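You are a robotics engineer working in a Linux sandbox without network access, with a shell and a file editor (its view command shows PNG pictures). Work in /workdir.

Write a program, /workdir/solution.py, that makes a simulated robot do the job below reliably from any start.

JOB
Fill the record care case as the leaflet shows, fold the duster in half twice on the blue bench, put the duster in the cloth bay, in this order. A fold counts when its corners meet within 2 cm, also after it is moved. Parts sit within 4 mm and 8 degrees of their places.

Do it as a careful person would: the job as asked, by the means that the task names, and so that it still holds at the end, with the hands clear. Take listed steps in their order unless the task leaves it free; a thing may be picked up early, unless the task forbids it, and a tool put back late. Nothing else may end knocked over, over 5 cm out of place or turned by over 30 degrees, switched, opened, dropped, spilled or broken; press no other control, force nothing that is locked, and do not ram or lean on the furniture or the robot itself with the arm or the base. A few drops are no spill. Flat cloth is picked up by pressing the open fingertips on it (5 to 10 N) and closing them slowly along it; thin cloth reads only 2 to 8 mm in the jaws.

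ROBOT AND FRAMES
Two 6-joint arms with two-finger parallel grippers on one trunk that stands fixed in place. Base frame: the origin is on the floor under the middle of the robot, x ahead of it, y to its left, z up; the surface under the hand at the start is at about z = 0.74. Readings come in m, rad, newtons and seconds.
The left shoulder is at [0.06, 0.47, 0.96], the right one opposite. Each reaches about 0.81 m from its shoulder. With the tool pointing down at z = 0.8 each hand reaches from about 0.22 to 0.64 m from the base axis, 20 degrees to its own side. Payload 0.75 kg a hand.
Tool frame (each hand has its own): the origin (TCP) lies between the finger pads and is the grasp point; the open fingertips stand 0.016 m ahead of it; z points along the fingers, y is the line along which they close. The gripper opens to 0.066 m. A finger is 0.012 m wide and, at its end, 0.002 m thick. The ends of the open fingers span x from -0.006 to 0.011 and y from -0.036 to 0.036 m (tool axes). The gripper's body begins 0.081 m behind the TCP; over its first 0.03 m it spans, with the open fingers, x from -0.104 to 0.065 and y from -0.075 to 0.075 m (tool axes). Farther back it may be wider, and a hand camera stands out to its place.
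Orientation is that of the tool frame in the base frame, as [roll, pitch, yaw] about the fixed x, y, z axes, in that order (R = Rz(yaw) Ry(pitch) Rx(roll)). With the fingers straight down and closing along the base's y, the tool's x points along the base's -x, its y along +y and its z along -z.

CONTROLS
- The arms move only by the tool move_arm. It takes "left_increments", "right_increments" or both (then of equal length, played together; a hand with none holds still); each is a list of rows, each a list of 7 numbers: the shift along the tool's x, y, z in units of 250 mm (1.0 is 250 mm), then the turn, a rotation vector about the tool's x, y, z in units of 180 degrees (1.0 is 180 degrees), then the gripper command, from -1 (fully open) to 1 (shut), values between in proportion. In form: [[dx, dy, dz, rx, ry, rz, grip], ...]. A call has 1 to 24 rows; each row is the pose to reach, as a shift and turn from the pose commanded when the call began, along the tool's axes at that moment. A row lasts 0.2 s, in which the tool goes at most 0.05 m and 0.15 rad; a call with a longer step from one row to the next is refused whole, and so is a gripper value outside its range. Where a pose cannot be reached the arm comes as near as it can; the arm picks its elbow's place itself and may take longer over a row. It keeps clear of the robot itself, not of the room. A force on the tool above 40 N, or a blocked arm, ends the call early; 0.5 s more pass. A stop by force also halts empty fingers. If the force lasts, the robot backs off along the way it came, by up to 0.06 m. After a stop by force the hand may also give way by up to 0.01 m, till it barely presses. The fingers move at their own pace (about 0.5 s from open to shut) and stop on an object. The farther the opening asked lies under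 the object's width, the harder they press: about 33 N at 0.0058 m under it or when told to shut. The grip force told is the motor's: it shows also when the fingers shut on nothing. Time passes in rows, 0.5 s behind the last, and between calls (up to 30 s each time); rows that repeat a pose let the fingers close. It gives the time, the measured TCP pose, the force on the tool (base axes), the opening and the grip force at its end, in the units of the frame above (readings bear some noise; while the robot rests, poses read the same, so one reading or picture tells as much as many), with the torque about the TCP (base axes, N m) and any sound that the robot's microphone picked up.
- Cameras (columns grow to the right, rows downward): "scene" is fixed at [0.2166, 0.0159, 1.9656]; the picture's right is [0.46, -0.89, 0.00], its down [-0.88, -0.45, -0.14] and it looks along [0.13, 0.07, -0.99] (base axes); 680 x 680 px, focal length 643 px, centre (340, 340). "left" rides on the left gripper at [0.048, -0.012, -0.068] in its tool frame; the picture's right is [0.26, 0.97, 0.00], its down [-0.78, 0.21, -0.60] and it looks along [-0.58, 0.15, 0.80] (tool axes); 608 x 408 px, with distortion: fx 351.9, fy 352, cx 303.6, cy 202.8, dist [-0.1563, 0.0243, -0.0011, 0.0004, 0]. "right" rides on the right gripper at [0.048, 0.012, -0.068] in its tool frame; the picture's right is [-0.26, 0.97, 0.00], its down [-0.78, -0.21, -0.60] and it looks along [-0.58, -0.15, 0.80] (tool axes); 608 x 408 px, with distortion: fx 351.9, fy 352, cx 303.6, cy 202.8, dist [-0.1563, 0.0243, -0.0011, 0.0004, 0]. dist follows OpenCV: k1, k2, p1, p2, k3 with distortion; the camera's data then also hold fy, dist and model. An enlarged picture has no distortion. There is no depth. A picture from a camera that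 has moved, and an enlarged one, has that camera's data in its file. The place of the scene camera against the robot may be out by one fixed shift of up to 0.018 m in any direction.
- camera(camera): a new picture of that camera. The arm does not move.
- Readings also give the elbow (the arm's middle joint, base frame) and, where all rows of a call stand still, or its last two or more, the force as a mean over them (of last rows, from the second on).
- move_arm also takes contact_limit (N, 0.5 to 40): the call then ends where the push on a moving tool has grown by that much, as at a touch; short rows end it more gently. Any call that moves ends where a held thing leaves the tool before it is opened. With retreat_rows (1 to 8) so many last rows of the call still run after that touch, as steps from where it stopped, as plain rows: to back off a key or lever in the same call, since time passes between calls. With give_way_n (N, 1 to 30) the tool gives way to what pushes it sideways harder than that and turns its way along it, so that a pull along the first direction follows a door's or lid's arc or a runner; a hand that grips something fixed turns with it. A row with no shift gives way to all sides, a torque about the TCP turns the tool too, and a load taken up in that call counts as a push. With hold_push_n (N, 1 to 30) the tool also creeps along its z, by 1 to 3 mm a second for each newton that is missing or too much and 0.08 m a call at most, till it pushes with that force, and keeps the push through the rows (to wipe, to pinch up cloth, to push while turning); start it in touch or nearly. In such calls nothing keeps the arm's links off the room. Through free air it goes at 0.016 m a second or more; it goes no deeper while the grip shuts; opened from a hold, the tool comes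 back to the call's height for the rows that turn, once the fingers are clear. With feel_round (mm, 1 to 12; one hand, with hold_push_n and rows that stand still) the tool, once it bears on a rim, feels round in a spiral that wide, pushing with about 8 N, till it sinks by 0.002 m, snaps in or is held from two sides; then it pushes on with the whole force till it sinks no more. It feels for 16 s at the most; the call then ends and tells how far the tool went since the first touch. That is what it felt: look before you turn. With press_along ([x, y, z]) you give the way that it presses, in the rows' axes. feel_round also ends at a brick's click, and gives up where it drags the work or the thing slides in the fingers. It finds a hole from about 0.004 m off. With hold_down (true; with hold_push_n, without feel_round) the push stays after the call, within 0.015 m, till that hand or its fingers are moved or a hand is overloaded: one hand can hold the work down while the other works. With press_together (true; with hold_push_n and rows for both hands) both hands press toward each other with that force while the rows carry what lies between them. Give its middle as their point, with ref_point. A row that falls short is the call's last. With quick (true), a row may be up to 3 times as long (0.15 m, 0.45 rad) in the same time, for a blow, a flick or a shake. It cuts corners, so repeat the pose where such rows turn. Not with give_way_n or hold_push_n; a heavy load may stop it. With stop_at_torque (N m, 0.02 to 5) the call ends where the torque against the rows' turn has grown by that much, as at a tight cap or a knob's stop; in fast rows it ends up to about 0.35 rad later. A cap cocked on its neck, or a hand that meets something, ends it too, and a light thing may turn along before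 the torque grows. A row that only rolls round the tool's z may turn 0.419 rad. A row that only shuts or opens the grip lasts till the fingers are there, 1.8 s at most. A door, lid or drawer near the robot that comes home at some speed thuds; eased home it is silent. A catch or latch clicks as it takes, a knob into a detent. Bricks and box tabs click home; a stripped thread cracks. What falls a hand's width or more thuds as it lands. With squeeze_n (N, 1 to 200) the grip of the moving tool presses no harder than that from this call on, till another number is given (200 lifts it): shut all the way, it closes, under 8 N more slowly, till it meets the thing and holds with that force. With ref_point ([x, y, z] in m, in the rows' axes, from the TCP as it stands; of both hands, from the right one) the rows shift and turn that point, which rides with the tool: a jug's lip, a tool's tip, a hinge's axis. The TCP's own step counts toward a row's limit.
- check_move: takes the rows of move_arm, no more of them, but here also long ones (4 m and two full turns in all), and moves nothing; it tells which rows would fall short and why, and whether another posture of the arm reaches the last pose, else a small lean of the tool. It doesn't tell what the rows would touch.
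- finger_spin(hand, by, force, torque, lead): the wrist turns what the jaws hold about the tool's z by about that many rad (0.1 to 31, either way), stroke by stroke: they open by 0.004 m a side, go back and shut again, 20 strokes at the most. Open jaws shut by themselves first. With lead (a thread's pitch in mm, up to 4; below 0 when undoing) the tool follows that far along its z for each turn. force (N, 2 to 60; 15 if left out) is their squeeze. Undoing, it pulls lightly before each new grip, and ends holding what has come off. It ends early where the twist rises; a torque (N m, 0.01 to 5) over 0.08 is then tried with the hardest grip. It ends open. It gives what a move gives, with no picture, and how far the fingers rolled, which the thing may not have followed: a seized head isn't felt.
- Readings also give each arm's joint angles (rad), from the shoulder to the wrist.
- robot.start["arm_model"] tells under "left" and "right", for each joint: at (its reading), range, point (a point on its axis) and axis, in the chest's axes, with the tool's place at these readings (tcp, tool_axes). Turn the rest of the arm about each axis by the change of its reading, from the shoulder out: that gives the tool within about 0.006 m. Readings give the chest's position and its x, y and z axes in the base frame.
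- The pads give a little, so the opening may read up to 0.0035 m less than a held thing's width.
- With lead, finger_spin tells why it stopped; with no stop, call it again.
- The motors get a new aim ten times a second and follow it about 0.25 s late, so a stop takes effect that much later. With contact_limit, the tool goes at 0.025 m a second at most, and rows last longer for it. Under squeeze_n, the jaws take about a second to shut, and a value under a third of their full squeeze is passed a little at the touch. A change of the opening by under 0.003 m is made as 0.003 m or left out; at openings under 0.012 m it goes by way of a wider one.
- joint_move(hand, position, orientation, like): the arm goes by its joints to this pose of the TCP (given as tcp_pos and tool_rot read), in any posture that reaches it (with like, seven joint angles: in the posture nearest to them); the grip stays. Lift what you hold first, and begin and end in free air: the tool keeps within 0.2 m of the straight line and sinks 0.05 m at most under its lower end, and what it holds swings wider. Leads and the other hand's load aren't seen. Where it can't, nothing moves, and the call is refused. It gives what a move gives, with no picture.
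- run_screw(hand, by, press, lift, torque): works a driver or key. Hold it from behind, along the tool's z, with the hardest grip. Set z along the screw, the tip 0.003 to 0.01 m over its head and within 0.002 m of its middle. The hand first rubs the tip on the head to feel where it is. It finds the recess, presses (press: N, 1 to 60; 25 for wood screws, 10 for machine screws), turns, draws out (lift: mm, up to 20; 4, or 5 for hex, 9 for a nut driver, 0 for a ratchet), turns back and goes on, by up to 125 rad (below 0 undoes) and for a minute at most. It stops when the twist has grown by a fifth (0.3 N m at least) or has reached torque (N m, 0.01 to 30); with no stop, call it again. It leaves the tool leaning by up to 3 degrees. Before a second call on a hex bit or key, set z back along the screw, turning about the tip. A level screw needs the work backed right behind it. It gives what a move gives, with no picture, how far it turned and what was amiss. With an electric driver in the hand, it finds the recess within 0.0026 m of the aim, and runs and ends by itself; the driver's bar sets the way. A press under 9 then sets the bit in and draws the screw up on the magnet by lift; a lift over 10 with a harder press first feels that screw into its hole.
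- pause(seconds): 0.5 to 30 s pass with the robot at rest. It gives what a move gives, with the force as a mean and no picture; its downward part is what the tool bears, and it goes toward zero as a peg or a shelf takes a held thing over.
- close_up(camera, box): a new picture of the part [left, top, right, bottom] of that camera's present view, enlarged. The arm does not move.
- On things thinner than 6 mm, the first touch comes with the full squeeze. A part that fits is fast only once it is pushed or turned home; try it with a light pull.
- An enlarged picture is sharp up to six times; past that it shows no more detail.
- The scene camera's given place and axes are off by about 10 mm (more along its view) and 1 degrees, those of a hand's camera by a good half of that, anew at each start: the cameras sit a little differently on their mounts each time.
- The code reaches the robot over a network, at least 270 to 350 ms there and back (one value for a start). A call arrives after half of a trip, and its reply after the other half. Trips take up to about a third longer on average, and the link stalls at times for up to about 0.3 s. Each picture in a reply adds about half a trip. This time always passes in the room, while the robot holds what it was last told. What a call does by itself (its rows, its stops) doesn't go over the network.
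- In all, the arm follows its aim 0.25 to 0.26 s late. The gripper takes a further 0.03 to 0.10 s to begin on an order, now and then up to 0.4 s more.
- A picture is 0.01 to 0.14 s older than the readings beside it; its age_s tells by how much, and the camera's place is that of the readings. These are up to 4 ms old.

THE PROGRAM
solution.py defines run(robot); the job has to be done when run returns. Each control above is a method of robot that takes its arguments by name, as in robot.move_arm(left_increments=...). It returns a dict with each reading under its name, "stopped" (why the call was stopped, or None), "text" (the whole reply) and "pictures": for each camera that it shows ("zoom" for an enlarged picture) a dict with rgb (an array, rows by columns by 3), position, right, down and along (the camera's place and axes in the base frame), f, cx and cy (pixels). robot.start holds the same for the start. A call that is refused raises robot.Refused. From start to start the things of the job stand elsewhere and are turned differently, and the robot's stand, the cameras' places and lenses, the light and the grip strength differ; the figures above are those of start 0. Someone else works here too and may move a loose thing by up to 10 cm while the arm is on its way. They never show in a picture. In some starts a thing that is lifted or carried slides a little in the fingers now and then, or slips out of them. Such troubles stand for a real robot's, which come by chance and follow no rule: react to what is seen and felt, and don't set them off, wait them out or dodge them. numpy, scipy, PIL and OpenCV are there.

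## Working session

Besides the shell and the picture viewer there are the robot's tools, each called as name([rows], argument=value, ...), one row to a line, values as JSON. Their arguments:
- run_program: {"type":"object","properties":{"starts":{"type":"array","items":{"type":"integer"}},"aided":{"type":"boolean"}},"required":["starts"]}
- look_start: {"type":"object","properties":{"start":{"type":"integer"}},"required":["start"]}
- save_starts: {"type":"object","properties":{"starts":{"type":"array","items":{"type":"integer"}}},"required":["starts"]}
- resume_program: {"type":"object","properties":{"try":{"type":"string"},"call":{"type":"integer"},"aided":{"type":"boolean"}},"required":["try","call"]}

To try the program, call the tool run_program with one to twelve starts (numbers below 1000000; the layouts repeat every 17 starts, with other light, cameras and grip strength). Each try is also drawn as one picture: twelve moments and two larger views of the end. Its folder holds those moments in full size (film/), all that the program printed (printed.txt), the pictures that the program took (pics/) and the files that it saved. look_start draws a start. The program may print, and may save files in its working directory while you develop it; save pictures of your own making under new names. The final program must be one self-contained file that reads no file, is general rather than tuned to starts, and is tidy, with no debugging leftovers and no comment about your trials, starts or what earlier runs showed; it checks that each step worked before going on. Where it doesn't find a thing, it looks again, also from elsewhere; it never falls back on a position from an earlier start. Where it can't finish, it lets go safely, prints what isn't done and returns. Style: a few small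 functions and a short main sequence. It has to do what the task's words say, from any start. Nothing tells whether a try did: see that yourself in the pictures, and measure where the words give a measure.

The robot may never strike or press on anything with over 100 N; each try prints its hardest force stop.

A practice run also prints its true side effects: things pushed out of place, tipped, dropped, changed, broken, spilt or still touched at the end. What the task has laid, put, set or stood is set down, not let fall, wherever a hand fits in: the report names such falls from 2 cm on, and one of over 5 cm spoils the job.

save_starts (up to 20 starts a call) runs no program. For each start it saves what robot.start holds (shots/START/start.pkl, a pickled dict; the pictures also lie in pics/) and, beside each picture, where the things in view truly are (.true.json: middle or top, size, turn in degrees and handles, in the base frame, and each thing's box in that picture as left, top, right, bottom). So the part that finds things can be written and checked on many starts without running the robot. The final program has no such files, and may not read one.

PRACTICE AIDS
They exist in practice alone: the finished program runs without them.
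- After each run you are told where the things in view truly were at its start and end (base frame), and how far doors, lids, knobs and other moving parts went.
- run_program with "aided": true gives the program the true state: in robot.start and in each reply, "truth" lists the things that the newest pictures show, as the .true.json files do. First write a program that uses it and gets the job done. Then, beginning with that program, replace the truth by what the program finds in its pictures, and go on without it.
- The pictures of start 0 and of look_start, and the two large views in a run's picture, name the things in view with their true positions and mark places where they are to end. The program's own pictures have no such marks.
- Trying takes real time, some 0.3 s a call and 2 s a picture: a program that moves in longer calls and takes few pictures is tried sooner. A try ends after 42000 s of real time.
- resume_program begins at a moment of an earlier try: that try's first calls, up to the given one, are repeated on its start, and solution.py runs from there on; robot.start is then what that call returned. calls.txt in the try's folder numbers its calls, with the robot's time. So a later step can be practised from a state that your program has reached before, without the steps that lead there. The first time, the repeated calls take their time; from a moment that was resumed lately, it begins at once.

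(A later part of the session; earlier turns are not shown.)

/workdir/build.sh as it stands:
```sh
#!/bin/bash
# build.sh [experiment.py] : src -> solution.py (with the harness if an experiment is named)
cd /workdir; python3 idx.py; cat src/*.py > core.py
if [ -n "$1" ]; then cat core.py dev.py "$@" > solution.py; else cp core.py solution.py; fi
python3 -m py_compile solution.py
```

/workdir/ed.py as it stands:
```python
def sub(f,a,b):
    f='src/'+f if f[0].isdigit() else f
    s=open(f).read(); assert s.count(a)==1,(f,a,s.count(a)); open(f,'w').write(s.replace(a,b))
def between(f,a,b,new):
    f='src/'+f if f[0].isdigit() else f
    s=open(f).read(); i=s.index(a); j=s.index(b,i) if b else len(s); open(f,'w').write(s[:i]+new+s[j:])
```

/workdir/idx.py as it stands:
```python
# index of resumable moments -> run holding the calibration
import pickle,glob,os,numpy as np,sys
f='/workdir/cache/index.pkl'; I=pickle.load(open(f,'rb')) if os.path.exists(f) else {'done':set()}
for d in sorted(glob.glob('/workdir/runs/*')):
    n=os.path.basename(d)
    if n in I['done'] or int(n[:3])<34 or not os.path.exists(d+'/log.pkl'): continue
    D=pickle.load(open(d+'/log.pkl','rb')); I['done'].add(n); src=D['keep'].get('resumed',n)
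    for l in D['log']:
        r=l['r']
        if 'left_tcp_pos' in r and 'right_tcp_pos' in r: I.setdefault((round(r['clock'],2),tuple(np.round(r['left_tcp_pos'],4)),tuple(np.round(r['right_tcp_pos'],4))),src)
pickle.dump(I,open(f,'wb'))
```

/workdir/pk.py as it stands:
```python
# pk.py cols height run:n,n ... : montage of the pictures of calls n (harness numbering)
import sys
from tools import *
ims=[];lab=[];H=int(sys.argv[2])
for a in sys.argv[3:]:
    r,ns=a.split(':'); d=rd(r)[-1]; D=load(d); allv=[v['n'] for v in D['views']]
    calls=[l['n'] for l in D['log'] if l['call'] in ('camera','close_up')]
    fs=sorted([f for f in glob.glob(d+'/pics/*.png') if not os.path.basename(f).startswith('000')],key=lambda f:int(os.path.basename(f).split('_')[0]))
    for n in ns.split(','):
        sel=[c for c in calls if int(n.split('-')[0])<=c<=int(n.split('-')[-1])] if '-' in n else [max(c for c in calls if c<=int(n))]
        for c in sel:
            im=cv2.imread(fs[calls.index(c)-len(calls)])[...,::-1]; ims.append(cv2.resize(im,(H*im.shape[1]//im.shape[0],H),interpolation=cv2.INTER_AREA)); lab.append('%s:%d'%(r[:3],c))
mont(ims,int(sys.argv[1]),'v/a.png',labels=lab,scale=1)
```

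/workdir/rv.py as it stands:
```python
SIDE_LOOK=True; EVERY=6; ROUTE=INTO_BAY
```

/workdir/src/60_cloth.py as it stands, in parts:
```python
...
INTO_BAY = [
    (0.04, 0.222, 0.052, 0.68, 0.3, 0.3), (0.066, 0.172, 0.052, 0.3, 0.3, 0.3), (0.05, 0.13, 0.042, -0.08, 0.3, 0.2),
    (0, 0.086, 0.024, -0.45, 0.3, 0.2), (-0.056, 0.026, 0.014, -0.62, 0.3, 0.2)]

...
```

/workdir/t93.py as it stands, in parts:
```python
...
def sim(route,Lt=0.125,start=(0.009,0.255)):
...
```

```bash
cd /workdir; cat > t94.py <<'E'
from t93 import *
for r in eval(sys.argv[1]): sim(r)
E
python3 t94.py "[[(0.03,0.222,0.052,0.55,0.3,0.3),(0.05,0.172,0.056,0.2,0.3,0.3),(0.06,0.11,0.052,0,0.3,0.2),(0.045,0.065,0.042,-0.2,0.3,0.2),(0,0.038,0.026,-0.42,0.3,0.2),(-0.056,0.02,0.014,-0.55,0.3,0.2)],[(0.04,0.222,0.052,0.6,0.3,0.3),(0.066,0.172,0.052,0.25,0.3,0.3),(0.066,0.11,0.045,-0.05,0.3,0.2),(0.02,0.058,0.028,-0.35,0.3,0.2),(-0.056,0.018,0.014,-0.55,0.3,0.2)]]"
echo "SIDE_LOOK=False; EVERY=8; ROUTE=[(0.03,0.222,0.052,0.55,0.3,0.3),(0.05,0.172,0.056,0.2,0.3,0.3),(0.06,0.11,0.052,0,0.3,0.2),(0.045,0.065,0.042,-0.2,0.3,0.2),(0,0.038,0.026,-0.42,0.3,0.2),(-0.056,0.02,0.014,-0.55,0.3,0.2)]" > rv.py; ./build.sh tr.py trc.py rv.py e91.py; cat t92.py
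```

```text
import sys,re
from tools import *
for d in sum([rd(p) for p in sys.argv[1:]],[]):
    if not os.path.exists(d+'/notes.txt'): continue
    t=open(d+'/notes.txt').read()
    m=re.findall(r"TRUE END (\S+) d \[(.*?)\] top (\S+)",t)
    if not m: continue
    K=np.array(eval(m[-1][0])); pr=re.findall(r"pinched \[\('r', ([\d.]+)\)\]",t); p2=re.findall(r"pinched \[\('r', ([\d.]+)\), \('l', ([\d.]+)\)\]",t)
    rel=re.findall(r"TRUE released (\S+) d \[(.*?)\] top (\S+)",t); k0=[r for r in rel if max(map(int,r[1].split()))<60][0]
    see=re.findall(r"see r (\S+)",t); tip=re.findall(r"tip (\S+)",t)
    print(d.split('/')[-1][:14].ljust(14),'K',K.mean(0).round().astype(int),'spr',max(map(int,k0[1].split())),'->',max(map(int,m[-1][1].split())),'top',k0[2],m[-1][2],'grip',pr,'f2',p2[-1],'O',eval(see[-1])[1],'tip',tip[-1] if tip else '')Traceback (most recent call last):
  File "/workdir/t94.py", line 2, in <module>
    for r in eval(sys.argv[1]): sim(r)
                  ^^^
NameError: name 'sys' is not defined. Did you forget to import 'sys'?
```

resume_program(try="204_start236", call=382, aided=true)

```text
start 236: the program ran to its end; ended at 958 s after 4 calls; force stops 0; side effects: rk cloth is still touched; picture: runs/208_start236/film.png
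truly, at the start (base frame, m): wash bottle middle [0.535, -0.074, 0.788], turned -87.0 degrees; stylus fluid bottle middle [0.601, -0.242, 0.771], turned -55.0 degrees; stylus brush middle [0.53, -0.347, 0.761], turned -104.0 degrees; record weight middle [0.599, -0.072, 0.762], turned -87.0 degrees; single adapter middle [0.55, -0.168, 0.754], turned -98.0 degrees; bubble level middle [0.639, -0.189, 0.753], turned -92.0 degrees; record brush middle [0.595, 0.032, 0.755], turned -62.0 degrees; spare stylus pod middle [0.613, -0.309, 0.756], turned -64.0 degrees; duster middle [0.47, 0.271, 0.742], its own corners [[0.301, 0.39, 0.741], [0.341, 0.115, 0.741], [0.637, 0.146, 0.741], [0.594, 0.438, 0.741]], 98% lying open; blue bench top [0.625, 0.1, 0.74], turned -90.0 degrees; cloth bay top [0.4, -0.071, 0.746], turned -90.0 degrees; record care case middle [0.4, -0.155, 0.755], turned -90.0 degrees
truly, at the end (base frame, m): wash bottle middle [0.468, -0.201, 0.794], turned -101.0 degrees; stylus fluid bottle middle [0.468, -0.256, 0.777], turned -85.0 degrees; stylus brush middle [0.467, -0.308, 0.767], turned 2.0 degrees; record weight middle [0.401, -0.204, 0.768], turned -54.0 degrees; single adapter middle [0.401, -0.264, 0.76], turned -23.0 degrees; bubble level middle [0.401, -0.312, 0.759], turned 132.0 degrees; record brush middle [0.335, -0.224, 0.761], turned -90.0 degrees; spare stylus pod middle [0.335, -0.309, 0.762], turned 0.0 degrees; duster middle [0.35, 0.151, 0.743], its own corners [[0.276, 0.216, 0.741], [0.274, 0.214, 0.744], [0.274, 0.216, 0.742], [0.275, 0.216, 0.741]], 24% lying open; blue bench top [0.625, 0.1, 0.74], turned -90.0 degrees; record care case middle [0.4, -0.154, 0.755], turned -90.0 degrees; leaflet middle [0.819,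 -0.002, 0.873], turned -102.0 degrees
IndexError: list index out of range
```

```bash
cd /workdir; sed -i '1s/.*/import sys\nfrom t93 import */' t94.py; python3 t94.py "[[(0.03,0.222,0.052,0.55,0.3,0.3),(0.05,0.172,0.056,0.2,0.3,0.3),(0.06,0.11,0.052,0,0.3,0.2),(0.045,0.065,0.042,-0.2,0.3,0.2),(0,0.038,0.026,-0.42,0.3,0.2),(-0.056,0.02,0.014,-0.55,0.3,0.2)],[(0.04,0.222,0.052,0.6,0.3,0.3),(0.066,0.172,0.052,0.25,0.3,0.3),(0.066,0.11,0.045,-0.05,0.3,0.2),(0.02,0.058,0.028,-0.35,0.3,0.2),(-0.056,0.018,0.014,-0.55,0.3,0.2)]]"; cat runs/208*/printed.txt | tail -20; tail -20 runs/208*/notes.txt
```

```text
[ 29 223  53 -11 133 118  23  25]
[ 50 173  58 -14 126  98  23  25]
[ 60 111  55 -17 116  84  20  28]
[ 46  67  45 -32 103  73  20  25]
[  2  39  29 -52  82  60  20  29]
[-54  21  17 -43  61  52  20   8]
worst off -71.0 start [0.8349 0.4236 0.12  ] room 7.2
[ 39 223  54  -3 136 121  23  25]
[ 65 174  54 -12 129 101  23  21]
[ 66 111  48 -25 115  81  20  22]
[ 21  59  31 -42  90  64  20  28]
[-54  19  17 -34  61  52  20   8]
worst off -66.0 start [0.8349 0.4236 0.12  ] room 7.2
IndexError: list index out of range
  File "solution.py", line 1860, in run
    try: main(spy)
         ~~~~^^^^^
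  File "solution.py", line 2014, in main
    _play=play; spot(S,'pinched',R,SIDE_LOOK and L)
                ~~~~^^^^^^^^^^^^^^^^^^^^^^^^^^^^^^^
  File "solution.py", line 2002, in spot
    v=S.zoom(apply(S.case,(0.02,0.17,0)),0.2); K=apply(inv(S.case),truth_corners(S.robot,S)); t=apply(inv(S.case),present_touch(arm,0)[:3])
                                                                   ~~~~~~~~~~~~~^^^^^^^^^^^
  File "solution.py", line 1955, in truth_corners
    def truth_corners(robot,S): return apply(room(robot,S),np.array(thing(robot,'duster')['own_corners']))
                                             ~~~~^^^^^^^^^
  File "solution.py", line 1878, in room
    c=thing(robot,'cloth bay'); return S.case@inv(flat(*c['top'][:2],BENCH,np.radians(c['yaw']+90))@pose((0,-0.084,0)))
  File "solution.py", line 1856, in thing
    def thing(robot,name): return [t for t in robot.truth if t['name']==name][0]
                                  ~~~~~~~~~~~~~~~~~~~~~~~~~~~~~~~~~~~~~~~~~~~^^^
IndexError: list index out of range

[4 957] cpu 0.06456903600000002
```

```bash
cd /workdir; sed -i '1i def room(robot,S): return S.case@inv(flat(0.4,-0.155,BENCH))' e91.py; ./build.sh tr.py trc.py rv.py e91.py
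```

```text
(no output)
```

resume_program(try="204_start236", call=382, aided=true)

```text
start 236: the program ran to its end; ended at 1001 s after 29 calls; force stops 0; side effects: none; picture: runs/209_start236/film.png
truly, at the start (base frame, m): wash bottle middle [0.535, -0.074, 0.788], turned -87.0 degrees; stylus fluid bottle middle [0.601, -0.242, 0.771], turned -55.0 degrees; stylus brush middle [0.53, -0.347, 0.761], turned -104.0 degrees; record weight middle [0.599, -0.072, 0.762], turned -87.0 degrees; single adapter middle [0.55, -0.168, 0.754], turned -98.0 degrees; bubble level middle [0.639, -0.189, 0.753], turned -92.0 degrees; record brush middle [0.595, 0.032, 0.755], turned -62.0 degrees; spare stylus pod middle [0.613, -0.309, 0.756], turned -64.0 degrees; duster middle [0.47, 0.271, 0.742], its own corners [[0.301, 0.39, 0.741], [0.341, 0.115, 0.741], [0.637, 0.146, 0.741], [0.594, 0.438, 0.741]], 98% lying open; blue bench top [0.625, 0.1, 0.74], turned -90.0 degrees; cloth bay top [0.4, -0.071, 0.746], turned -90.0 degrees; record care case middle [0.4, -0.155, 0.755], turned -90.0 degrees
truly, at the end (base frame, m): wash bottle middle [0.468, -0.201, 0.794], turned -101.0 degrees; stylus fluid bottle middle [0.468, -0.256, 0.777], turned -85.0 degrees; stylus brush middle [0.467, -0.308, 0.767], turned 2.0 degrees; record weight middle [0.401, -0.204, 0.768], turned -54.0 degrees; single adapter middle [0.401, -0.264, 0.76], turned -23.0 degrees; bubble level middle [0.401, -0.312, 0.759], turned 132.0 degrees; record brush middle [0.335, -0.224, 0.761], turned -90.0 degrees; spare stylus pod middle [0.335, -0.309, 0.762], turned 0.0 degrees; duster middle [0.394, -0.063, 0.75], its own corners [[0.45, 0.017, 0.747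], [0.45, 0.017, 0.75], [0.45, 0.019, 0.749], [0.45, 0.018, 0.748]], 25% lying open; blue bench top [0.625, 0.1, 0.74], turned -90.0 degrees; record care case middle [0.4, -0.154, 0.755], turned -90.0 degrees; leaflet middle [0.819, -0.002, 0.873], turned -102.0 degrees
7 K [51,176,8] ang 55 len 188 spread 3 top 0.766
```

```bash
cd /workdir; grep -E "SPOT|TRUE|IN_BAY" runs/209*/notes.txt; python3 pk.py 2>&1 | head -5; ls runs/209*/pics
```

```text
[4 957] SPOT pinched 2.2 [14,255,10] K [-125,370,2] ang 140 len 181 spread 4 top 0.761
[6 960] SPOT 0 2.2 [29,223,51] K [-82,350,2] ang 131 len 176 spread 4 top 0.799
[8 963] SPOT 8 2.0 [51,174,59] K [-22,327,2] ang 115 len 179 spread 4 top 0.807
[10 966] SPOT 16 2.0 [59,107,53] K [27,278,2] ang 101 len 182 spread 3 top 0.803
[12 969] SPOT 24 2.0 [27,55,37] K [50,225,7] ang 82 len 175 spread 11 top 0.786
[14 972] SPOT 32 2.0 [-36,27,20] K [58,179,27] ang 58 len 179 spread 5 top 0.77
[16 975] SPOT 40 2.0 [-55,21,16] K [51,176,8] ang 55 len 188 spread 3 top 0.766
[24 990] TRUE released [[50,172,7],[50,172,10],[50,174,9],[50,173,8]] d [3 3 1 2 2 1] top 0.763
[29 1000] TRUE END [[50,172,7],[50,172,10],[50,174,9],[50,173,8]] d [3 3 1 2 2 1] top 0.763
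[29 1000] IN_BAY True
Traceback (most recent call last):
  File "/workdir/pk.py", line 4, in <module>
    ims=[];lab=[];H=int(sys.argv[2])
                        ~~~~~~~~^^^
IndexError: list index out of range
436_left.json
436_left.png
437_right.json
437_right.png
439_zoom.json
439_zoom.png
441_zoom.json
441_zoom.png
443_zoom.json
443_zoom.png
445_zoom.json
445_zoom.png
447_zoom.json
447_zoom.png
449_zoom.json
449_zoom.png
451_zoom.json
451_zoom.png
452_right.json
452_right.png
459_zoom.json
459_zoom.png
461_right.json
461_right.png
464_zoom.json
464_zoom.png
```

```bash
cd /workdir; cat pk.py | head -20; python3 - <<'E'
import cv2,numpy as np
ims=[cv2.resize(cv2.imread(f'runs/209_start236/pics/{n}_zoom.png'),(400,400)) for n in (443,445,447,449,451,464)]
cv2.imwrite('v/a.png',np.vstack([np.hstack(ims[:3]),np.hstack(ims[3:])]))
E
```

```text
# pk.py cols height run:n,n ... : montage of the pictures of calls n (harness numbering)
import sys
from tools import *
ims=[];lab=[];H=int(sys.argv[2])
for a in sys.argv[3:]:
    r,ns=a.split(':'); d=rd(r)[-1]; D=load(d); allv=[v['n'] for v in D['views']]
    calls=[l['n'] for l in D['log'] if l['call'] in ('camera','close_up')]
    fs=sorted([f for f in glob.glob(d+'/pics/*.png') if not os.path.basename(f).startswith('000')],key=lambda f:int(os.path.basename(f).split('_')[0]))
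    for n in ns.split(','):
        sel=[c for c in calls if int(n.split('-')[0])<=c<=int(n.split('-')[-1])] if '-' in n else [max(c for c in calls if c<=int(n))]
        for c in sel:
            im=cv2.imread(fs[calls.index(c)-len(calls)])[...,::-1]; ims.append(cv2.resize(im,(H*im.shape[1]//im.shape[0],H),interpolation=cv2.INTER_AREA)); lab.append('%s:%d'%(r[:3],c))
mont(ims,int(sys.argv[1]),'v/a.png',labels=lab,scale=1)
```

View /workdir/v/a.png

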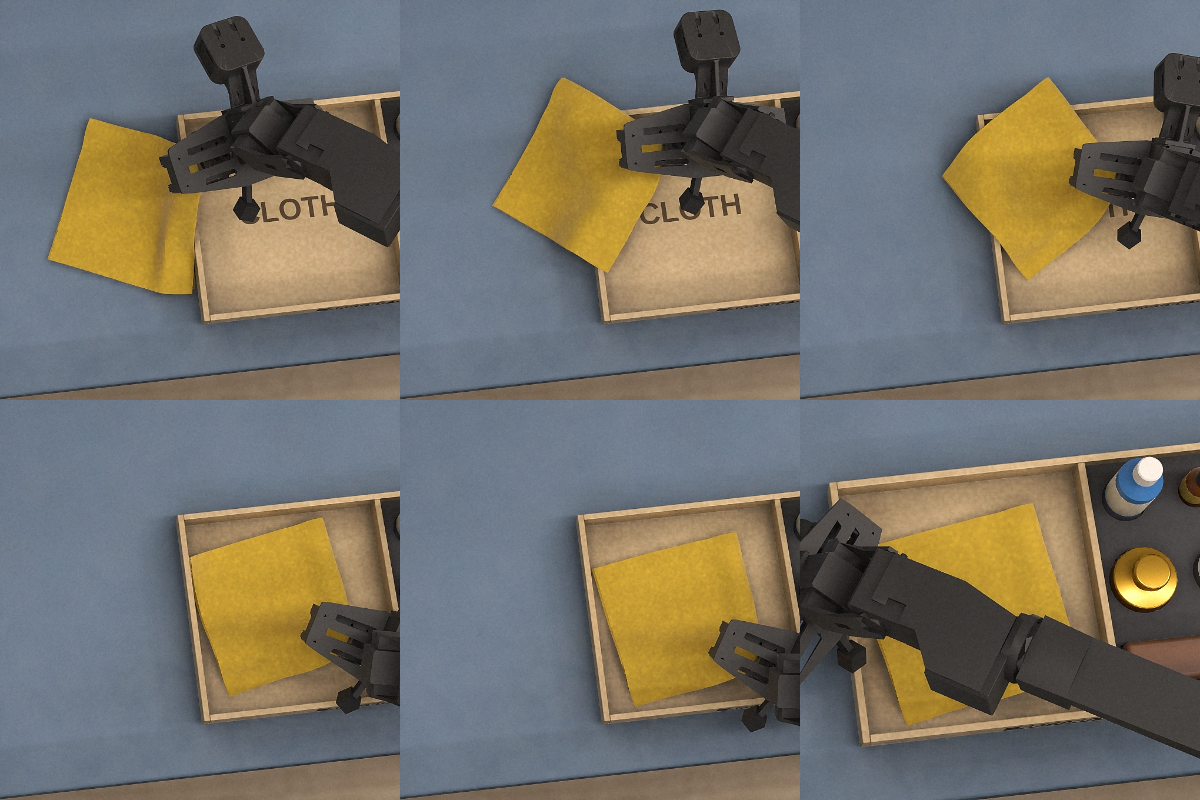

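```bash
cd /workdir; R="[(0.03,0.222,0.052,0.55,0.3,0.3),(0.05,0.172,0.056,0.2,0.3,0.3),(0.063,0.1,0.052,0,0.3,0.2),(0.052,0.052,0.042,-0.2,0.3,0.2),(0.002,0.027,0.026,-0.42,0.3,0.2),(-0.056,0.014,0.014,-0.52,0.3,0.2)]"; python3 t94.py "[$R]"; echo "SIDE_LOOK=False; EVERY=8; ROUTE=$R" > rv.py; ./build.sh tr.py trc.py rv.py e91.py; python3 t92.py 179 18 19 20 2>&1 | cut -c1-150 | tail -40
```

```text
[ 29 223  53 -11 133 118  23  25]
[ 50 173  58 -14 126  97  23  25]
[ 63 102  55 -15 115  84  20  26]
[ 52  54  45 -26 103  73  20  15]
[  3  28  29 -54  80  60  20  21]
[-54  14  17 -46  58  54  20   7]
worst off -76.0 start [0.8349 0.4236 0.12  ] room 6.8
179_start2043  K [ 79 147   8] spr 6 -> 7 top 0.752 0.762 grip ['2.6'] f2 ('2.6', '4.8') O [32, 237] tip [-7,0,0]
179_start2044  K [ 75 153   8] spr 9 -> 9 top 0.752 0.759 grip ['2.5'] f2 ('2.9', '3.1') O [26, 237] tip [-7,1,0]
179_start2045  K [ 63 164   8] spr 5 -> 4 top 0.751 0.766 grip ['2.3'] f2 ('2.3', '4.6') O [25, 237] tip [-8,1,0]
179_start2047  K [ 74 154   8] spr 3 -> 4 top 0.749 0.756 grip ['2.6'] f2 ('3.4', '4.2') O [30, 422] tip [-7,1,0]
179_start220   K [-131  375    2] spr 7 -> 7 top 0.76 0.76 grip [] f2 ('1.9', '2.9') O [19, 237] tip 
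179_start222   K [ 84 136   8] spr 3 -> 4 top 0.753 0.759 grip ['2.4'] f2 ('3.6', '3.2') O [26, 234] tip [-9,1,0]
179_start225   K [ 65 165   8] spr 5 -> 4 top 0.751 0.759 grip ['2.6'] f2 ('2.6', '3.8') O [23, 233] tip [-7,0,0]
179_start226   K [ 68 160   8] spr 4 -> 2 top 0.751 0.767 grip ['2.4'] f2 ('2.2', '4.6') O [26, 236] tip [-8,0,0]
179_start229   K [ 90 131   8] spr 6 -> 6 top 0.75 0.762 grip ['2.6'] f2 ('4.0', '3.6') O [26, 235] tip [-7,2,0]
Traceback (most recent call last):
  File "/workdir/t92.py", line 11, in <module>
    print(d.split('/')[-1][:14].ljust(14),'K',K.mean(0).round().astype(int),'spr',max(map(int,k0[1].split())),'->',max(map(int,m[-1][1].split())),'top
                                                                                                                                                      
IndexError: list index out of range
```

resume_program(try="204_start236", call=382, aided=true)

```text
start 236: the program ran to its end; ended at 1001 s after 29 calls; force stops 0; side effects: none; picture: runs/210_start236/film.png
truly, at the start (base frame, m): wash bottle middle [0.535, -0.074, 0.788], turned -87.0 degrees; stylus fluid bottle middle [0.601, -0.242, 0.771], turned -55.0 degrees; stylus brush middle [0.53, -0.347, 0.761], turned -104.0 degrees; record weight middle [0.599, -0.072, 0.762], turned -87.0 degrees; single adapter middle [0.55, -0.168, 0.754], turned -98.0 degrees; bubble level middle [0.639, -0.189, 0.753], turned -92.0 degrees; record brush middle [0.595, 0.032, 0.755], turned -62.0 degrees; spare stylus pod middle [0.613, -0.309, 0.756], turned -64.0 degrees; duster middle [0.47, 0.271, 0.742], its own corners [[0.301, 0.39, 0.741], [0.341, 0.115, 0.741], [0.637, 0.146, 0.741], [0.594, 0.438, 0.741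]], 98% lying open; blue bench top [0.625, 0.1, 0.74], turned -90.0 degrees; cloth bay top [0.4, -0.071, 0.746], turned -90.0 degrees; record care case middle [0.4, -0.155, 0.755], turned -90.0 degrees
truly, at the end (base frame, m): wash bottle middle [0.468, -0.201, 0.794], turned -101.0 degrees; stylus fluid bottle middle [0.468, -0.256, 0.777], turned -85.0 degrees; stylus brush middle [0.467, -0.308, 0.767], turned 2.0 degrees; record weight middle [0.401, -0.204, 0.768], turned -54.0 degrees; single adapter middle [0.401, -0.264, 0.76], turned -23.0 degrees; bubble level middle [0.401, -0.312, 0.759], turned 132.0 degrees; record brush middle [0.335, -0.224, 0.761], turned -90.0 degrees; spare stylus pod middle [0.335, -0.309, 0.762], turned 0.0 degrees; duster middle [0.399, -0.073, 0.75], its own corners [[0.461, 0.002, 0.747], [0.461, 0.002, 0.75], [0.462, 0.005, 0.749], [0.461, 0.004, 0.748]], 25% lying open; blue bench top [0.625, 0.1, 0.74], turned -90.0 degrees; record care case middle [0.4, -0.154, 0.755], turned -90.0 degrees; leaflet middle [0.819, -0.002, 0.873], turned -102.0 degrees
7 K [62,159,8] ang 51 len 185 spread 3 top 0.767
```

```bash
cd /workdir; grep -E "SPOT|TRUE|IN_BAY" runs/210*/notes.txt
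```

```text
[4 957] SPOT pinched 2.2 [14,255,10] K [-125,370,2] ang 140 len 181 spread 4 top 0.761
[6 960] SPOT 0 2.2 [29,224,51] K [-83,351,2] ang 132 len 177 spread 4 top 0.799
[8 963] SPOT 8 2.0 [51,173,58] K [-22,327,2] ang 115 len 179 spread 4 top 0.807
[10 966] SPOT 16 2.2 [63,103,55] K [32,274,2] ang 100 len 182 spread 3 top 0.804
[12 969] SPOT 24 2.0 [38,46,39] K [54,222,22] ang 85 len 178 spread 9 top 0.788
[14 972] SPOT 32 2.0 [-26,21,22] K [72,176,8] ang 57 len 184 spread 3 top 0.772
[16 975] SPOT 40 2.0 [-53,15,17] K [62,159,8] ang 51 len 185 spread 3 top 0.767
[24 990] TRUE released [[61,157,7],[61,157,10],[62,160,9],[61,159,8]] d [3 4 2 3 3 2] top 0.763
[29 1000] TRUE END [[61,157,7],[61,157,10],[62,160,9],[61,159,8]] d [3 4 2 3 3 2] top 0.763
[29 1000] IN_BAY True
```

```bash
cd /workdir; python3 - <<'E'
from ed import *
sub('src/60_cloth.py','''    (0.04, 0.222, 0.052, 0.68, 0.3, 0.3), (0.066, 0.172, 0.052, 0.3, 0.3, 0.3), (0.05, 0.13, 0.042, -0.08, 0.3, 0.2),
    (0, 0.086, 0.024, -0.45, 0.3, 0.2), (-0.056, 0.026, 0.014, -0.62, 0.3, 0.2)]''','''    (0.03, 0.222, 0.052, 0.55, 0.3, 0.3), (0.05, 0.172, 0.056, 0.2, 0.3, 0.3), (0.063, 0.1, 0.052, 0, 0.3, 0.2),
    (0.052, 0.052, 0.042, -0.2, 0.3, 0.2), (0.002, 0.028, 0.026, -0.4, 0.3, 0.2), (-0.056, 0.016, 0.014, -0.5, 0.3, 0.2)]''')
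E
./build.sh; wc -l solution.py; cp solution.py bak/solution_211.py; cp -r src bak/src_211
```

```text
1829 solution.py
```

run_program(starts=[242,243,244,245,246,247,248,249,250,251,252,253])

```text
start 242: the program ran to its end; ended at 1106 s after 442 calls; force stops 0; side effects: none; picture: runs/211_start242/film.png
truly, at the start (base frame, m): wash bottle middle [0.652, -0.155, 0.788], turned -71.0 degrees; stylus fluid bottle middle [0.706, -0.163, 0.771], turned -68.0 degrees; stylus brush middle [0.587, -0.321, 0.761], turned -76.0 degrees; record weight middle [0.635, -0.062, 0.762], turned -55.0 degrees; single adapter middle [0.554, -0.172, 0.754], turned -95.0 degrees; bubble level middle [0.549, -0.273, 0.753], turned -105.0 degrees; record brush middle [0.542, -0.004, 0.755], turned -98.0 degrees; spare stylus pod middle [0.63, -0.255, 0.756], turned -56.0 degrees; duster middle [0.47, 0.271, 0.742], its own corners [[0.301, 0.39, 0.741], [0.341, 0.115, 0.741], [0.637, 0.146, 0.741], [0.594, 0.438, 0.741]], 98% lying open; blue bench top [0.625, 0.1, 0.74], turned -90.0 degrees; cloth bay top [0.4, -0.071, 0.746], turned -90.0 degrees; record care case middle [0.4, -0.155, 0.755], turned -90.0 degrees
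truly, at the end (base frame, m): wash bottle middle [0.466, -0.2, 0.794], turned 5.0 degrees; stylus fluid bottle middle [0.467, -0.257, 0.777], turned -24.0 degrees; stylus brush middle [0.468, -0.308, 0.767], turned -47.0 degrees; record weight middle [0.401, -0.203, 0.768], turned 6.0 degrees; single adapter middle [0.402, -0.264, 0.76], turned -20.0 degrees; bubble level middle [0.4, -0.313, 0.759], turned -45.0 degrees; record brush middle [0.336, -0.224, 0.761], turned -90.0 degrees; spare stylus pod middle [0.334, -0.308, 0.762], turned -180.0 degrees; duster middle [0.407, -0.078, 0.748], its own corners [[0.484, -0.015, 0.747], [0.483, -0.015, 0.75], [0.484, -0.012, 0.749], [0.484, -0.014, 0.748]], 26% lying open; blue bench top [0.625, 0.1, 0.74], turned -90.0 degrees; cloth bay top [0.401, -0.071, 0.746], turned -90.0 degrees

start 243: the program ran to its end; ended at 1030 s after 413 calls; force stops 0; side effects: none; picture: runs/211_start243/film.png
truly, at the start (base frame, m): wash bottle middle [0.644, -0.158, 0.788], turned -55.0 degrees; stylus fluid bottle middle [0.667, -0.229, 0.771], turned -64.0 degrees; stylus brush middle [0.55, -0.337, 0.761], turned -75.0 degrees; record weight middle [0.561, -0.075, 0.762], turned -99.0 degrees; single adapter middle [0.563, -0.152, 0.754], turned -68.0 degrees; bubble level middle [0.612, -0.237, 0.753], turned -85.0 degrees; record brush middle [0.574, 0.06, 0.755], turned -74.0 degrees; spare stylus pod middle [0.642, -0.33, 0.756], turned -52.0 degrees; duster middle [0.47, 0.271, 0.742], its own corners [[0.301, 0.39, 0.741], [0.341, 0.115, 0.741], [0.637, 0.146, 0.741], [0.594, 0.439, 0.741]], 98% lying open; blue bench top [0.625, 0.1, 0.74], turned -90.0 degrees; cloth bay top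 [0.4, -0.071, 0.746], turned -90.0 degrees; record care case middle [0.4, -0.155, 0.755], turned -90.0 degrees
truly, at the end (base frame, m): wash bottle middle [0.467, -0.201, 0.794], turned -100.0 degrees; stylus fluid bottle middle [0.468, -0.256, 0.777], turned -127.0 degrees; stylus brush middle [0.467, -0.308, 0.767], turned 15.0 degrees; record weight middle [0.402, -0.204, 0.768], turned -68.0 degrees; single adapter middle [0.401, -0.264, 0.76], turned -23.0 degrees; bubble level middle [0.4, -0.313, 0.759], turned 153.0 degrees; record brush middle [0.335, -0.224, 0.761], turned -90.0 degrees; spare stylus pod middle [0.336, -0.308, 0.762], turned 1.0 degrees; duster middle [0.409, -0.084, 0.748], its own corners [[0.491, -0.026, 0.747], [0.486, -0.024, 0.749], [0.488, -0.021, 0.748], [0.489, -0.023, 0.747]], 26% lying open; blue bench top [0.625, 0.1, 0.74], turned -90.0 degrees; cloth bay top [0.4, -0.071, 0.746], turned -90.0 degrees

start 244: the program ran to its end; ended at 1074 s after 441 calls; force stops 0; side effects: none; picture: runs/211_start244/film.png
truly, at the start (base frame, m): wash bottle middle [0.654, -0.119, 0.788], turned -104.0 degrees; stylus fluid bottle middle [0.691, -0.204, 0.771], turned -108.0 degrees; stylus brush middle [0.551, -0.305, 0.761], turned -102.0 degrees; record weight middle [0.633, -0.049, 0.762], turned -87.0 degrees; single adapter middle [0.566, -0.147, 0.754], turned -69.0 degrees; bubble level middle [0.608, -0.239, 0.753], turned -111.0 degrees; record brush middle [0.545, -0.042, 0.755], turned -100.0 degrees; spare stylus pod middle [0.548, -0.225, 0.756], turned -54.0 degrees; duster middle [0.47, 0.271, 0.742], its own corners [[0.301, 0.39, 0.741], [0.341, 0.115, 0.741], [0.637, 0.146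, 0.741], [0.594, 0.438, 0.741]], 98% lying open; blue bench top [0.625, 0.1, 0.74], turned -90.0 degrees; cloth bay top [0.4, -0.071, 0.746], turned -90.0 degrees; record care case middle [0.4, -0.155, 0.755], turned -90.0 degrees
truly, at the end (base frame, m): wash bottle middle [0.466, -0.201, 0.794], turned 0.0 degrees; stylus fluid bottle middle [0.467, -0.257, 0.777], turned -167.0 degrees; stylus brush middle [0.467, -0.308, 0.767], turned -12.0 degrees; record weight middle [0.401, -0.203, 0.768], turned -41.0 degrees; single adapter middle [0.4, -0.263, 0.76], turned -26.0 degrees; bubble level middle [0.4, -0.313, 0.759], turned 144.0 degrees; record brush middle [0.334, -0.225, 0.761], turned 90.0 degrees; spare stylus pod middle [0.335, -0.31, 0.762], turned 0.0 degrees; duster middle [0.407, -0.082, 0.748], its own corners [[0.488, -0.023, 0.747], [0.483, -0.021, 0.749], [0.485, -0.019, 0.748], [0.486, -0.021, 0.747]], 26% lying open; blue bench top [0.625, 0.1, 0.74], turned -90.0 degrees; cloth bay top [0.4, -0.071, 0.746], turned -90.0 degrees

start 245: the program ran to its end; ended at 921 s after 378 calls; force stops 0; side effects: none; picture: runs/211_start245/film.png
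truly, at the start (base frame, m): wash bottle middle [0.683, -0.301, 0.788], turned -70.0 degrees; stylus fluid bottle middle [0.623, -0.301, 0.771], turned -59.0 degrees; stylus brush middle [0.65, -0.492, 0.761], turned -99.0 degrees; record weight middle [0.635, -0.212, 0.762], turned -78.0 degrees; single adapter middle [0.541, -0.311, 0.754], turned -95.0 degrees; bubble level middle [0.613, -0.451, 0.753], turned -89.0 degrees; record brush middle [0.543, -0.22, 0.755], turned -88.0 degrees; spare stylus pod middle [0.684, -0.413, 0.756], turned -61.0 degrees; duster middle [0.47, 0.071, 0.742], its own corners [[0.301, 0.19, 0.741], [0.341, -0.085, 0.741], [0.637, -0.054, 0.741], [0.594, 0.238, 0.741]], 98% lying open; blue bench top [0.625, -0.1, 0.74], turned -90.0 degrees; cloth bay top [0.4, -0.271, 0.746], turned -90.0 degrees; record care case middle [0.4, -0.355, 0.755], turned -90.0 degrees
truly, at the end (base frame, m): wash bottle middle [0.467, -0.4, 0.794], turned -130.0 degrees; stylus fluid bottle middle [0.468, -0.457, 0.777], turned -89.0 degrees; stylus brush middle [0.467, -0.508, 0.767], turned 171.0 degrees; record weight middle [0.401, -0.405, 0.768], turned -3.0 degrees; single adapter middle [0.4, -0.464, 0.76], turned -155.0 degrees; bubble level middle [0.401, -0.512, 0.759], turned -148.0 degrees; record brush middle [0.335, -0.424, 0.761], turned -90.0 degrees; spare stylus pod middle [0.335, -0.509, 0.762], turned 0.0 degrees; duster middle [0.418, -0.298, 0.75], its own corners [[0.497, -0.257, 0.767], [0.497, -0.255, 0.773], [0.497, -0.253, 0.773], [0.497, -0.255, 0.77]], 25% lying open; blue bench top [0.625, -0.1, 0.74], turned -90.0 degrees; cloth bay top [0.401, -0.271, 0.746], turned -90.0 degrees; record care case middle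 [0.401, -0.355, 0.755], turned -90.0 degrees

start 246: the program ran to its end; ended at 993 s after 389 calls; force stops 0; side effects: none; picture: runs/211_start246/film.png
truly, at the start (base frame, m): wash bottle middle [0.616, -0.142, 0.788], turned -70.0 degrees; stylus fluid bottle middle [0.6, -0.244, 0.771], turned -57.0 degrees; stylus brush middle [0.507, -0.371, 0.761], turned -93.0 degrees; record weight middle [0.55, -0.088, 0.762], turned -85.0 degrees; single adapter middle [0.551, -0.167, 0.754], turned -82.0 degrees; bubble level middle [0.548, -0.248, 0.753], turned -85.0 degrees; record brush middle [0.567, 0.009, 0.755], turned -91.0 degrees; spare stylus pod middle [0.62, -0.322, 0.756], turned -108.0 degrees; duster middle [0.47, 0.271, 0.742], its own corners [[0.301, 0.39, 0.741], [0.341, 0.115, 0.741], [0.637, 0.146, 0.741], [0.594, 0.438, 0.741]], 98% lying open; blue bench top [0.625, 0.1, 0.74], turned -90.0 degrees; cloth bay top [0.4, -0.071, 0.746], turned -90.0 degrees; record care case middle [0.4, -0.155, 0.755], turned -90.0 degrees
truly, at the end (base frame, m): wash bottle middle [0.466, -0.202, 0.794], turned -10.0 degrees; stylus fluid bottle middle [0.466, -0.257, 0.777], turned -58.0 degrees; stylus brush middle [0.465, -0.309, 0.767], turned 56.0 degrees; record weight middle [0.401, -0.204, 0.768], turned -40.0 degrees; single adapter middle [0.399, -0.264, 0.76], turned -37.0 degrees; bubble level middle [0.399, -0.313, 0.759], turned 3.0 degrees; record brush middle [0.334, -0.225, 0.761], turned 90.0 degrees; spare stylus pod middle [0.334, -0.309, 0.762], turned 89.0 degrees; duster middle [0.406, -0.084, 0.748], its own corners [[0.489, -0.027, 0.747], [0.482, -0.024, 0.749], [0.484, -0.022, 0.748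], [0.486, -0.023, 0.747]], 26% lying open; blue bench top [0.625, 0.1, 0.74], turned -90.0 degrees; cloth bay top [0.4, -0.071, 0.746], turned -90.0 degrees

start 247: the program ran to its end; ended at 1069 s after 433 calls; force stops 0; side effects: none; picture: runs/211_start247/film.png
truly, at the start (base frame, m): wash bottle middle [0.633, -0.164, 0.788], turned -69.0 degrees; stylus fluid bottle middle [0.695, -0.207, 0.771], turned -76.0 degrees; stylus brush middle [0.576, -0.209, 0.761], turned -60.0 degrees; record weight middle [0.642, -0.058, 0.762], turned -104.0 degrees; single adapter middle [0.543, -0.126, 0.754], turned -114.0 degrees; bubble level middle [0.549, -0.278, 0.753], turned -62.0 degrees; record brush middle [0.564, 0.064, 0.755], turned -78.0 degrees; spare stylus pod middle [0.644, -0.343, 0.756], turned -113.0 degrees; duster middle [0.47, 0.271, 0.742], its own corners [[0.301, 0.39, 0.741], [0.341, 0.115, 0.741], [0.637, 0.146, 0.741], [0.594, 0.438, 0.741]], 98% lying open; blue bench top [0.625, 0.1, 0.74], turned -90.0 degrees; cloth bay top [0.4, -0.071, 0.746], turned -90.0 degrees; record care case middle [0.4, -0.155, 0.755], turned -90.0 degrees
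truly, at the end (base frame, m): wash bottle middle [0.467, -0.202, 0.794], turned -25.0 degrees; stylus fluid bottle middle [0.467, -0.258, 0.777], turned -31.0 degrees; stylus brush middle [0.467, -0.309, 0.767], turned 0.0 degrees; record weight middle [0.4, -0.205, 0.768], turned -90.0 degrees; single adapter middle [0.401, -0.264, 0.76], turned -40.0 degrees; bubble level middle [0.4, -0.313, 0.759], turned 27.0 degrees; record brush middle [0.335, -0.224, 0.761], turned -90.0 degrees; spare stylus pod middle [0.334, -0.309, 0.762], turned 91.0 degrees; duster middle [0.41, -0.084, 0.748], its own corners [[0.493, -0.028, 0.747], [0.488, -0.026, 0.749], [0.49, -0.024, 0.748], [0.49, -0.025, 0.747]], 26% lying open; blue bench top [0.625, 0.1, 0.74], turned -90.0 degrees; cloth bay top [0.4, -0.071, 0.746], turned -90.0 degrees

start 248: the program ran to its end; ended at 1010 s after 405 calls; force stops 0; side effects: none; picture: runs/211_start248/film.png
truly, at the start (base frame, m): wash bottle middle [0.626, -0.09, 0.788], turned -96.0 degrees; stylus fluid bottle middle [0.606, -0.249, 0.771], turned -94.0 degrees; stylus brush middle [0.486, -0.365, 0.761], turned -86.0 degrees; record weight middle [0.555, -0.09, 0.762], turned -82.0 degrees; single adapter middle [0.629, -0.157, 0.754], turned -88.0 degrees; bubble level middle [0.549, -0.235, 0.753], turned -74.0 degrees; record brush middle [0.542, 0.041, 0.755], turned -88.0 degrees; spare stylus pod middle [0.611, -0.318, 0.756], turned -96.0 degrees; duster middle [0.47, 0.271, 0.742], its own corners [[0.301, 0.39, 0.741], [0.341, 0.115, 0.741], [0.637, 0.146, 0.741], [0.594, 0.438, 0.741]], 98% lying open; blue bench top [0.625, 0.1, 0.74], turned -90.0 degrees; cloth bay top [0.4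, -0.071, 0.746], turned -90.0 degrees; record care case middle [0.4, -0.155, 0.755], turned -90.0 degrees
truly, at the end (base frame, m): wash bottle middle [0.467, -0.201, 0.794], turned -52.0 degrees; stylus fluid bottle middle [0.466, -0.256, 0.777], turned -110.0 degrees; stylus brush middle [0.466, -0.31, 0.767], turned -86.0 degrees; record weight middle [0.4, -0.204, 0.768], turned -39.0 degrees; single adapter middle [0.401, -0.264, 0.76], turned 151.0 degrees; bubble level middle [0.401, -0.313, 0.759], turned 15.0 degrees; record brush middle [0.335, -0.225, 0.761], turned -90.0 degrees; spare stylus pod middle [0.335, -0.308, 0.762], turned 0.0 degrees; duster middle [0.405, -0.083, 0.748], its own corners [[0.487, -0.025, 0.747], [0.482, -0.023, 0.749], [0.484, -0.02, 0.748], [0.485, -0.021, 0.747]], 26% lying open; blue bench top [0.625, 0.1, 0.74], turned -90.0 degrees; cloth bay top [0.4, -0.071, 0.746], turned -90.0 degrees

start 249: the program ran to its end; ended at 1088 s after 426 calls; force stops 0; side effects: none; picture: runs/211_start249/film.png
truly, at the start (base frame, m): wash bottle middle [0.615, -0.135, 0.788], turned -82.0 degrees; stylus fluid bottle middle [0.616, -0.207, 0.771], turned -72.0 degrees; stylus brush middle [0.572, -0.339, 0.761], turned -104.0 degrees; record weight middle [0.55, -0.083, 0.762], turned -79.0 degrees; single adapter middle [0.558, -0.165, 0.754], turned -93.0 degrees; bubble level middle [0.545, -0.278, 0.753], turned -67.0 degrees; record brush middle [0.564, 0.022, 0.755], turned -92.0 degrees; spare stylus pod middle [0.611, -0.286, 0.756], turned -49.0 degrees; duster middle [0.47, 0.271, 0.742], its own corners [[0.301, 0.39, 0.741], [0.341, 0.115, 0.741], [0.637, 0.146, 0.741], [0.594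, 0.438, 0.741]], 98% lying open; blue bench top [0.625, 0.1, 0.74], turned -90.0 degrees; cloth bay top [0.4, -0.071, 0.746], turned -90.0 degrees; record care case middle [0.4, -0.155, 0.755], turned -90.0 degrees
truly, at the end (base frame, m): wash bottle middle [0.466, -0.2, 0.794], turned -112.0 degrees; stylus fluid bottle middle [0.467, -0.257, 0.777], turned -118.0 degrees; stylus brush middle [0.467, -0.309, 0.767], turned -29.0 degrees; record weight middle [0.4, -0.205, 0.768], turned -21.0 degrees; single adapter middle [0.401, -0.264, 0.76], turned -48.0 degrees; bubble level middle [0.401, -0.314, 0.759], turned 8.0 degrees; record brush middle [0.333, -0.226, 0.761], turned 90.0 degrees; spare stylus pod middle [0.334, -0.309, 0.762], turned 0.0 degrees; duster middle [0.411, -0.088, 0.749], its own corners [[0.496, -0.036, 0.747], [0.494, -0.035, 0.75], [0.494, -0.033, 0.748], [0.495, -0.032, 0.747]], 25% lying open; blue bench top [0.625, 0.1, 0.74], turned -90.0 degrees; cloth bay top [0.4, -0.071, 0.746], turned -90.0 degrees

start 250: the program ran to its end; ended at 1035 s after 412 calls; force stops 0; side effects: none; picture: runs/211_start250/film.png
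truly, at the start (base frame, m): wash bottle middle [0.63, -0.158, 0.788], turned -56.0 degrees; stylus fluid bottle middle [0.603, -0.238, 0.771], turned -107.0 degrees; stylus brush middle [0.643, -0.224, 0.761], turned -90.0 degrees; record weight middle [0.63, -0.063, 0.762], turned -98.0 degrees; single adapter middle [0.547, -0.183, 0.754], turned -65.0 degrees; bubble level middle [0.534, -0.263, 0.753], turned -95.0 degrees; record brush middle [0.571, 0.073, 0.755], turned -97.0 degrees; spare stylus pod middle [0.634, -0.311, 0.756], turned -86.0 degrees; duster middle [0.47, 0.271, 0.742], its own corners [[0.301, 0.39, 0.741], [0.341, 0.115, 0.741], [0.637, 0.146, 0.741], [0.594, 0.438, 0.741]], 98% lying open; blue bench top [0.625, 0.1, 0.74], turned -90.0 degrees; cloth bay top [0.4, -0.071, 0.746], turned -90.0 degrees
truly, at the end (base frame, m): wash bottle middle [0.466, -0.202, 0.794], turned -10.0 degrees; stylus fluid bottle middle [0.466, -0.257, 0.777], turned -136.0 degrees; stylus brush middle [0.466, -0.31, 0.767], turned -28.0 degrees; record weight middle [0.399, -0.204, 0.768], turned -69.0 degrees; single adapter middle [0.399, -0.265, 0.76], turned 10.0 degrees; bubble level middle [0.4, -0.312, 0.759], turned -5.0 degrees; record brush middle [0.334, -0.224, 0.761], turned -90.0 degrees; spare stylus pod middle [0.335, -0.309, 0.762], turned 0.0 degrees; duster middle [0.399, -0.076, 0.748], its own corners [[0.475, -0.014, 0.747], [0.473, -0.012, 0.749], [0.474, -0.009, 0.748], [0.474, -0.009, 0.747]], 26% lying open; blue bench top [0.625, 0.1, 0.74], turned -90.0 degrees; cloth bay top [0.4, -0.071, 0.746], turned -90.0 degrees

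start 251: the program ran to its end; ended at 1187 s after 468 calls; force stops 0; side effects: none; picture: runs/211_start251/film.png
truly, at the start (base frame, m): wash bottle middle [0.638, -0.094, 0.788], turned -111.0 degrees; stylus fluid bottle middle [0.619, -0.221, 0.771], turned -73.0 degrees; stylus brush middle [0.531, -0.366, 0.761], turned -85.0 degrees; record weight middle [0.562, -0.07, 0.762], turned -89.0 degrees; single adapter middle [0.553, -0.191, 0.754], turned -86.0 degrees; bubble level middle [0.539, -0.275, 0.753], turned -87.0 degrees; record brush middle [0.565, 0.021, 0.755], turned -96.0 degrees; spare stylus pod middle [0.662, -0.292, 0.756], turned -109.0 degrees; duster middle [0.47, 0.271, 0.742], its own corners [[0.301, 0.39, 0.741], [0.341, 0.115, 0.741], [0.637, 0.146, 0.741], [0.594, 0.438, 0.741]], 98% lying open; blue bench top [0.625, 0.1, 0.74], turned -90.0 degrees; cloth bay top [0.4, -0.071, 0.746], turned -90.0 degrees; record care case middle [0.4, -0.155, 0.755], turned -90.0 degrees
truly, at the end (base frame, m): wash bottle middle [0.466, -0.201, 0.794], turned -22.0 degrees; stylus fluid bottle middle [0.467, -0.257, 0.777], turned -119.0 degrees; stylus brush middle [0.466, -0.308, 0.767], turned 29.0 degrees; record weight middle [0.399, -0.204, 0.768], turned -26.0 degrees; single adapter middle [0.4, -0.263, 0.76], turned 18.0 degrees; bubble level middle [0.4, -0.314, 0.759], turned 1.0 degrees; record brush middle [0.335, -0.225, 0.761], turned 90.0 degrees; spare stylus pod middle [0.334, -0.308, 0.762], turned -180.0 degrees; duster middle [0.412, -0.091, 0.749], its own corners [[0.496, -0.042, 0.753], [0.495, -0.041, 0.757], [0.496, -0.038, 0.757], [0.496, -0.04, 0.755]], 26% lying open; blue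 bench top [0.625, 0.1, 0.74], turned -90.0 degrees; cloth bay top [0.4, -0.071, 0.746], turned -90.0 degrees

start 252: the program ran to its end; ended at 1067 s after 423 calls; force stops 0; side effects: none; picture: runs/211_start252/film.png
truly, at the start (base frame, m): wash bottle middle [0.625, -0.058, 0.788], turned -72.0 degrees; stylus fluid bottle middle [0.605, -0.256, 0.771], turned -117.0 degrees; stylus brush middle [0.532, -0.353, 0.761], turned -94.0 degrees; record weight middle [0.547, -0.085, 0.762], turned -90.0 degrees; single adapter middle [0.579, -0.168, 0.754], turned -84.0 degrees; bubble level middle [0.556, -0.245, 0.753], turned -100.0 degrees; record brush middle [0.548, 0.014, 0.755], turned -105.0 degrees; spare stylus pod middle [0.616, -0.315, 0.756], turned -105.0 degrees; duster middle [0.47, 0.271, 0.742], its own corners [[0.301, 0.39, 0.741], [0.341, 0.115, 0.741], [0.637, 0.146, 0.741], [0.594, 0.439, 0.741]], 98% lying open; blue bench top [0.625, 0.1, 0.74], turned -90.0 degrees; cloth bay top [0.4, -0.071, 0.746], turned -90.0 degrees; record care case middle [0.4, -0.155, 0.755], turned -90.0 degrees
truly, at the end (base frame, m): wash bottle middle [0.465, -0.201, 0.794], turned 46.0 degrees; stylus fluid bottle middle [0.466, -0.257, 0.777], turned -149.0 degrees; stylus brush middle [0.467, -0.309, 0.767], turned 24.0 degrees; record weight middle [0.399, -0.204, 0.768], turned -65.0 degrees; single adapter middle [0.4, -0.264, 0.76], turned -26.0 degrees; bubble level middle [0.399, -0.313, 0.759], turned 4.0 degrees; record brush middle [0.334, -0.224, 0.761], turned -90.0 degrees; spare stylus pod middle [0.334, -0.309, 0.762], turned -90.0 degrees; duster middle [0.411, -0.085, 0.75], its own corners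 [[0.49, -0.028, 0.747], [0.486, -0.024, 0.749], [0.488, -0.022, 0.748], [0.487, -0.022, 0.747]], 26% lying open; blue bench top [0.625, 0.1, 0.74], turned -90.0 degrees; cloth bay top [0.4, -0.07, 0.746], turned -90.0 degrees

start 253: the program ran to its end; ended at 996 s after 403 calls; force stops 0; side effects: none; picture: runs/211_start253/film.png
truly, at the start (base frame, m): wash bottle middle [0.535, -0.074, 0.788], turned -87.0 degrees; stylus fluid bottle middle [0.601, -0.242, 0.771], turned -55.0 degrees; stylus brush middle [0.53, -0.347, 0.761], turned -104.0 degrees; record weight middle [0.599, -0.072, 0.762], turned -87.0 degrees; single adapter middle [0.55, -0.168, 0.754], turned -98.0 degrees; bubble level middle [0.639, -0.189, 0.753], turned -92.0 degrees; record brush middle [0.595, 0.032, 0.755], turned -62.0 degrees; spare stylus pod middle [0.613, -0.309, 0.756], turned -64.0 degrees; duster middle [0.47, 0.271, 0.742], its own corners [[0.301, 0.39, 0.741], [0.341, 0.115, 0.741], [0.637, 0.146, 0.741], [0.594, 0.438, 0.741]], 98% lying open; blue bench top [0.625, 0.1, 0.74], turned -90.0 degrees; cloth bay top [0.4, -0.071, 0.746], turned -90.0 degrees; record care case middle [0.4, -0.155, 0.755], turned -90.0 degrees
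truly, at the end (base frame, m): wash bottle middle [0.469, -0.2, 0.794], turned -116.0 degrees; stylus fluid bottle middle [0.47, -0.256, 0.777], turned -70.0 degrees; stylus brush middle [0.469, -0.307, 0.767], turned 1.0 degrees; record weight middle [0.403, -0.204, 0.768], turned -56.0 degrees; single adapter middle [0.402, -0.263, 0.76], turned -26.0 degrees; bubble level middle [0.404, -0.312, 0.759], turned 133.0 degrees; record brush middle [0.338, -0.224, 0.761], turned -90.0 degrees; spare stylus pod middle [0.337, -0.309, 0.762], turned 1.0 degrees; duster middle [0.415, -0.077, 0.751], its own corners [[0.471, -0.003, 0.747], [0.483, -0.013, 0.75], [0.48, -0.001, 0.748], [0.476, -0.001, 0.747]], 25% lying open; blue bench top [0.625, 0.1, 0.74], turned -90.0 degrees; cloth bay top [0.402, -0.071, 0.746], turned -90.0 degrees
```

```bash
cd /workdir; cat la.py; python3 la.py 211; cat runs/211*/printed.txt | grep -v "^$" | head
```

```text
# la.py RUN : the last picture of each clean run, cropped
import sys
from tools import *
ims=[];lab=[]
for d in rd(sys.argv[1]):
    f=sorted(glob.glob(d+'/pics/*.png'),key=lambda f:int(os.path.basename(f).split('_')[0]))[-1]
    im=cv2.imread(f)[...,::-1]
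    if im.shape[0]==408: im=im[0:280,90:440]
    ims.append(cv2.resize(im,(437,350),interpolation=cv2.INTER_CUBIC)); lab.append(d.split('start')[-1])
mont(ims,4,'v/a.png',labels=lab,scale=1)
```

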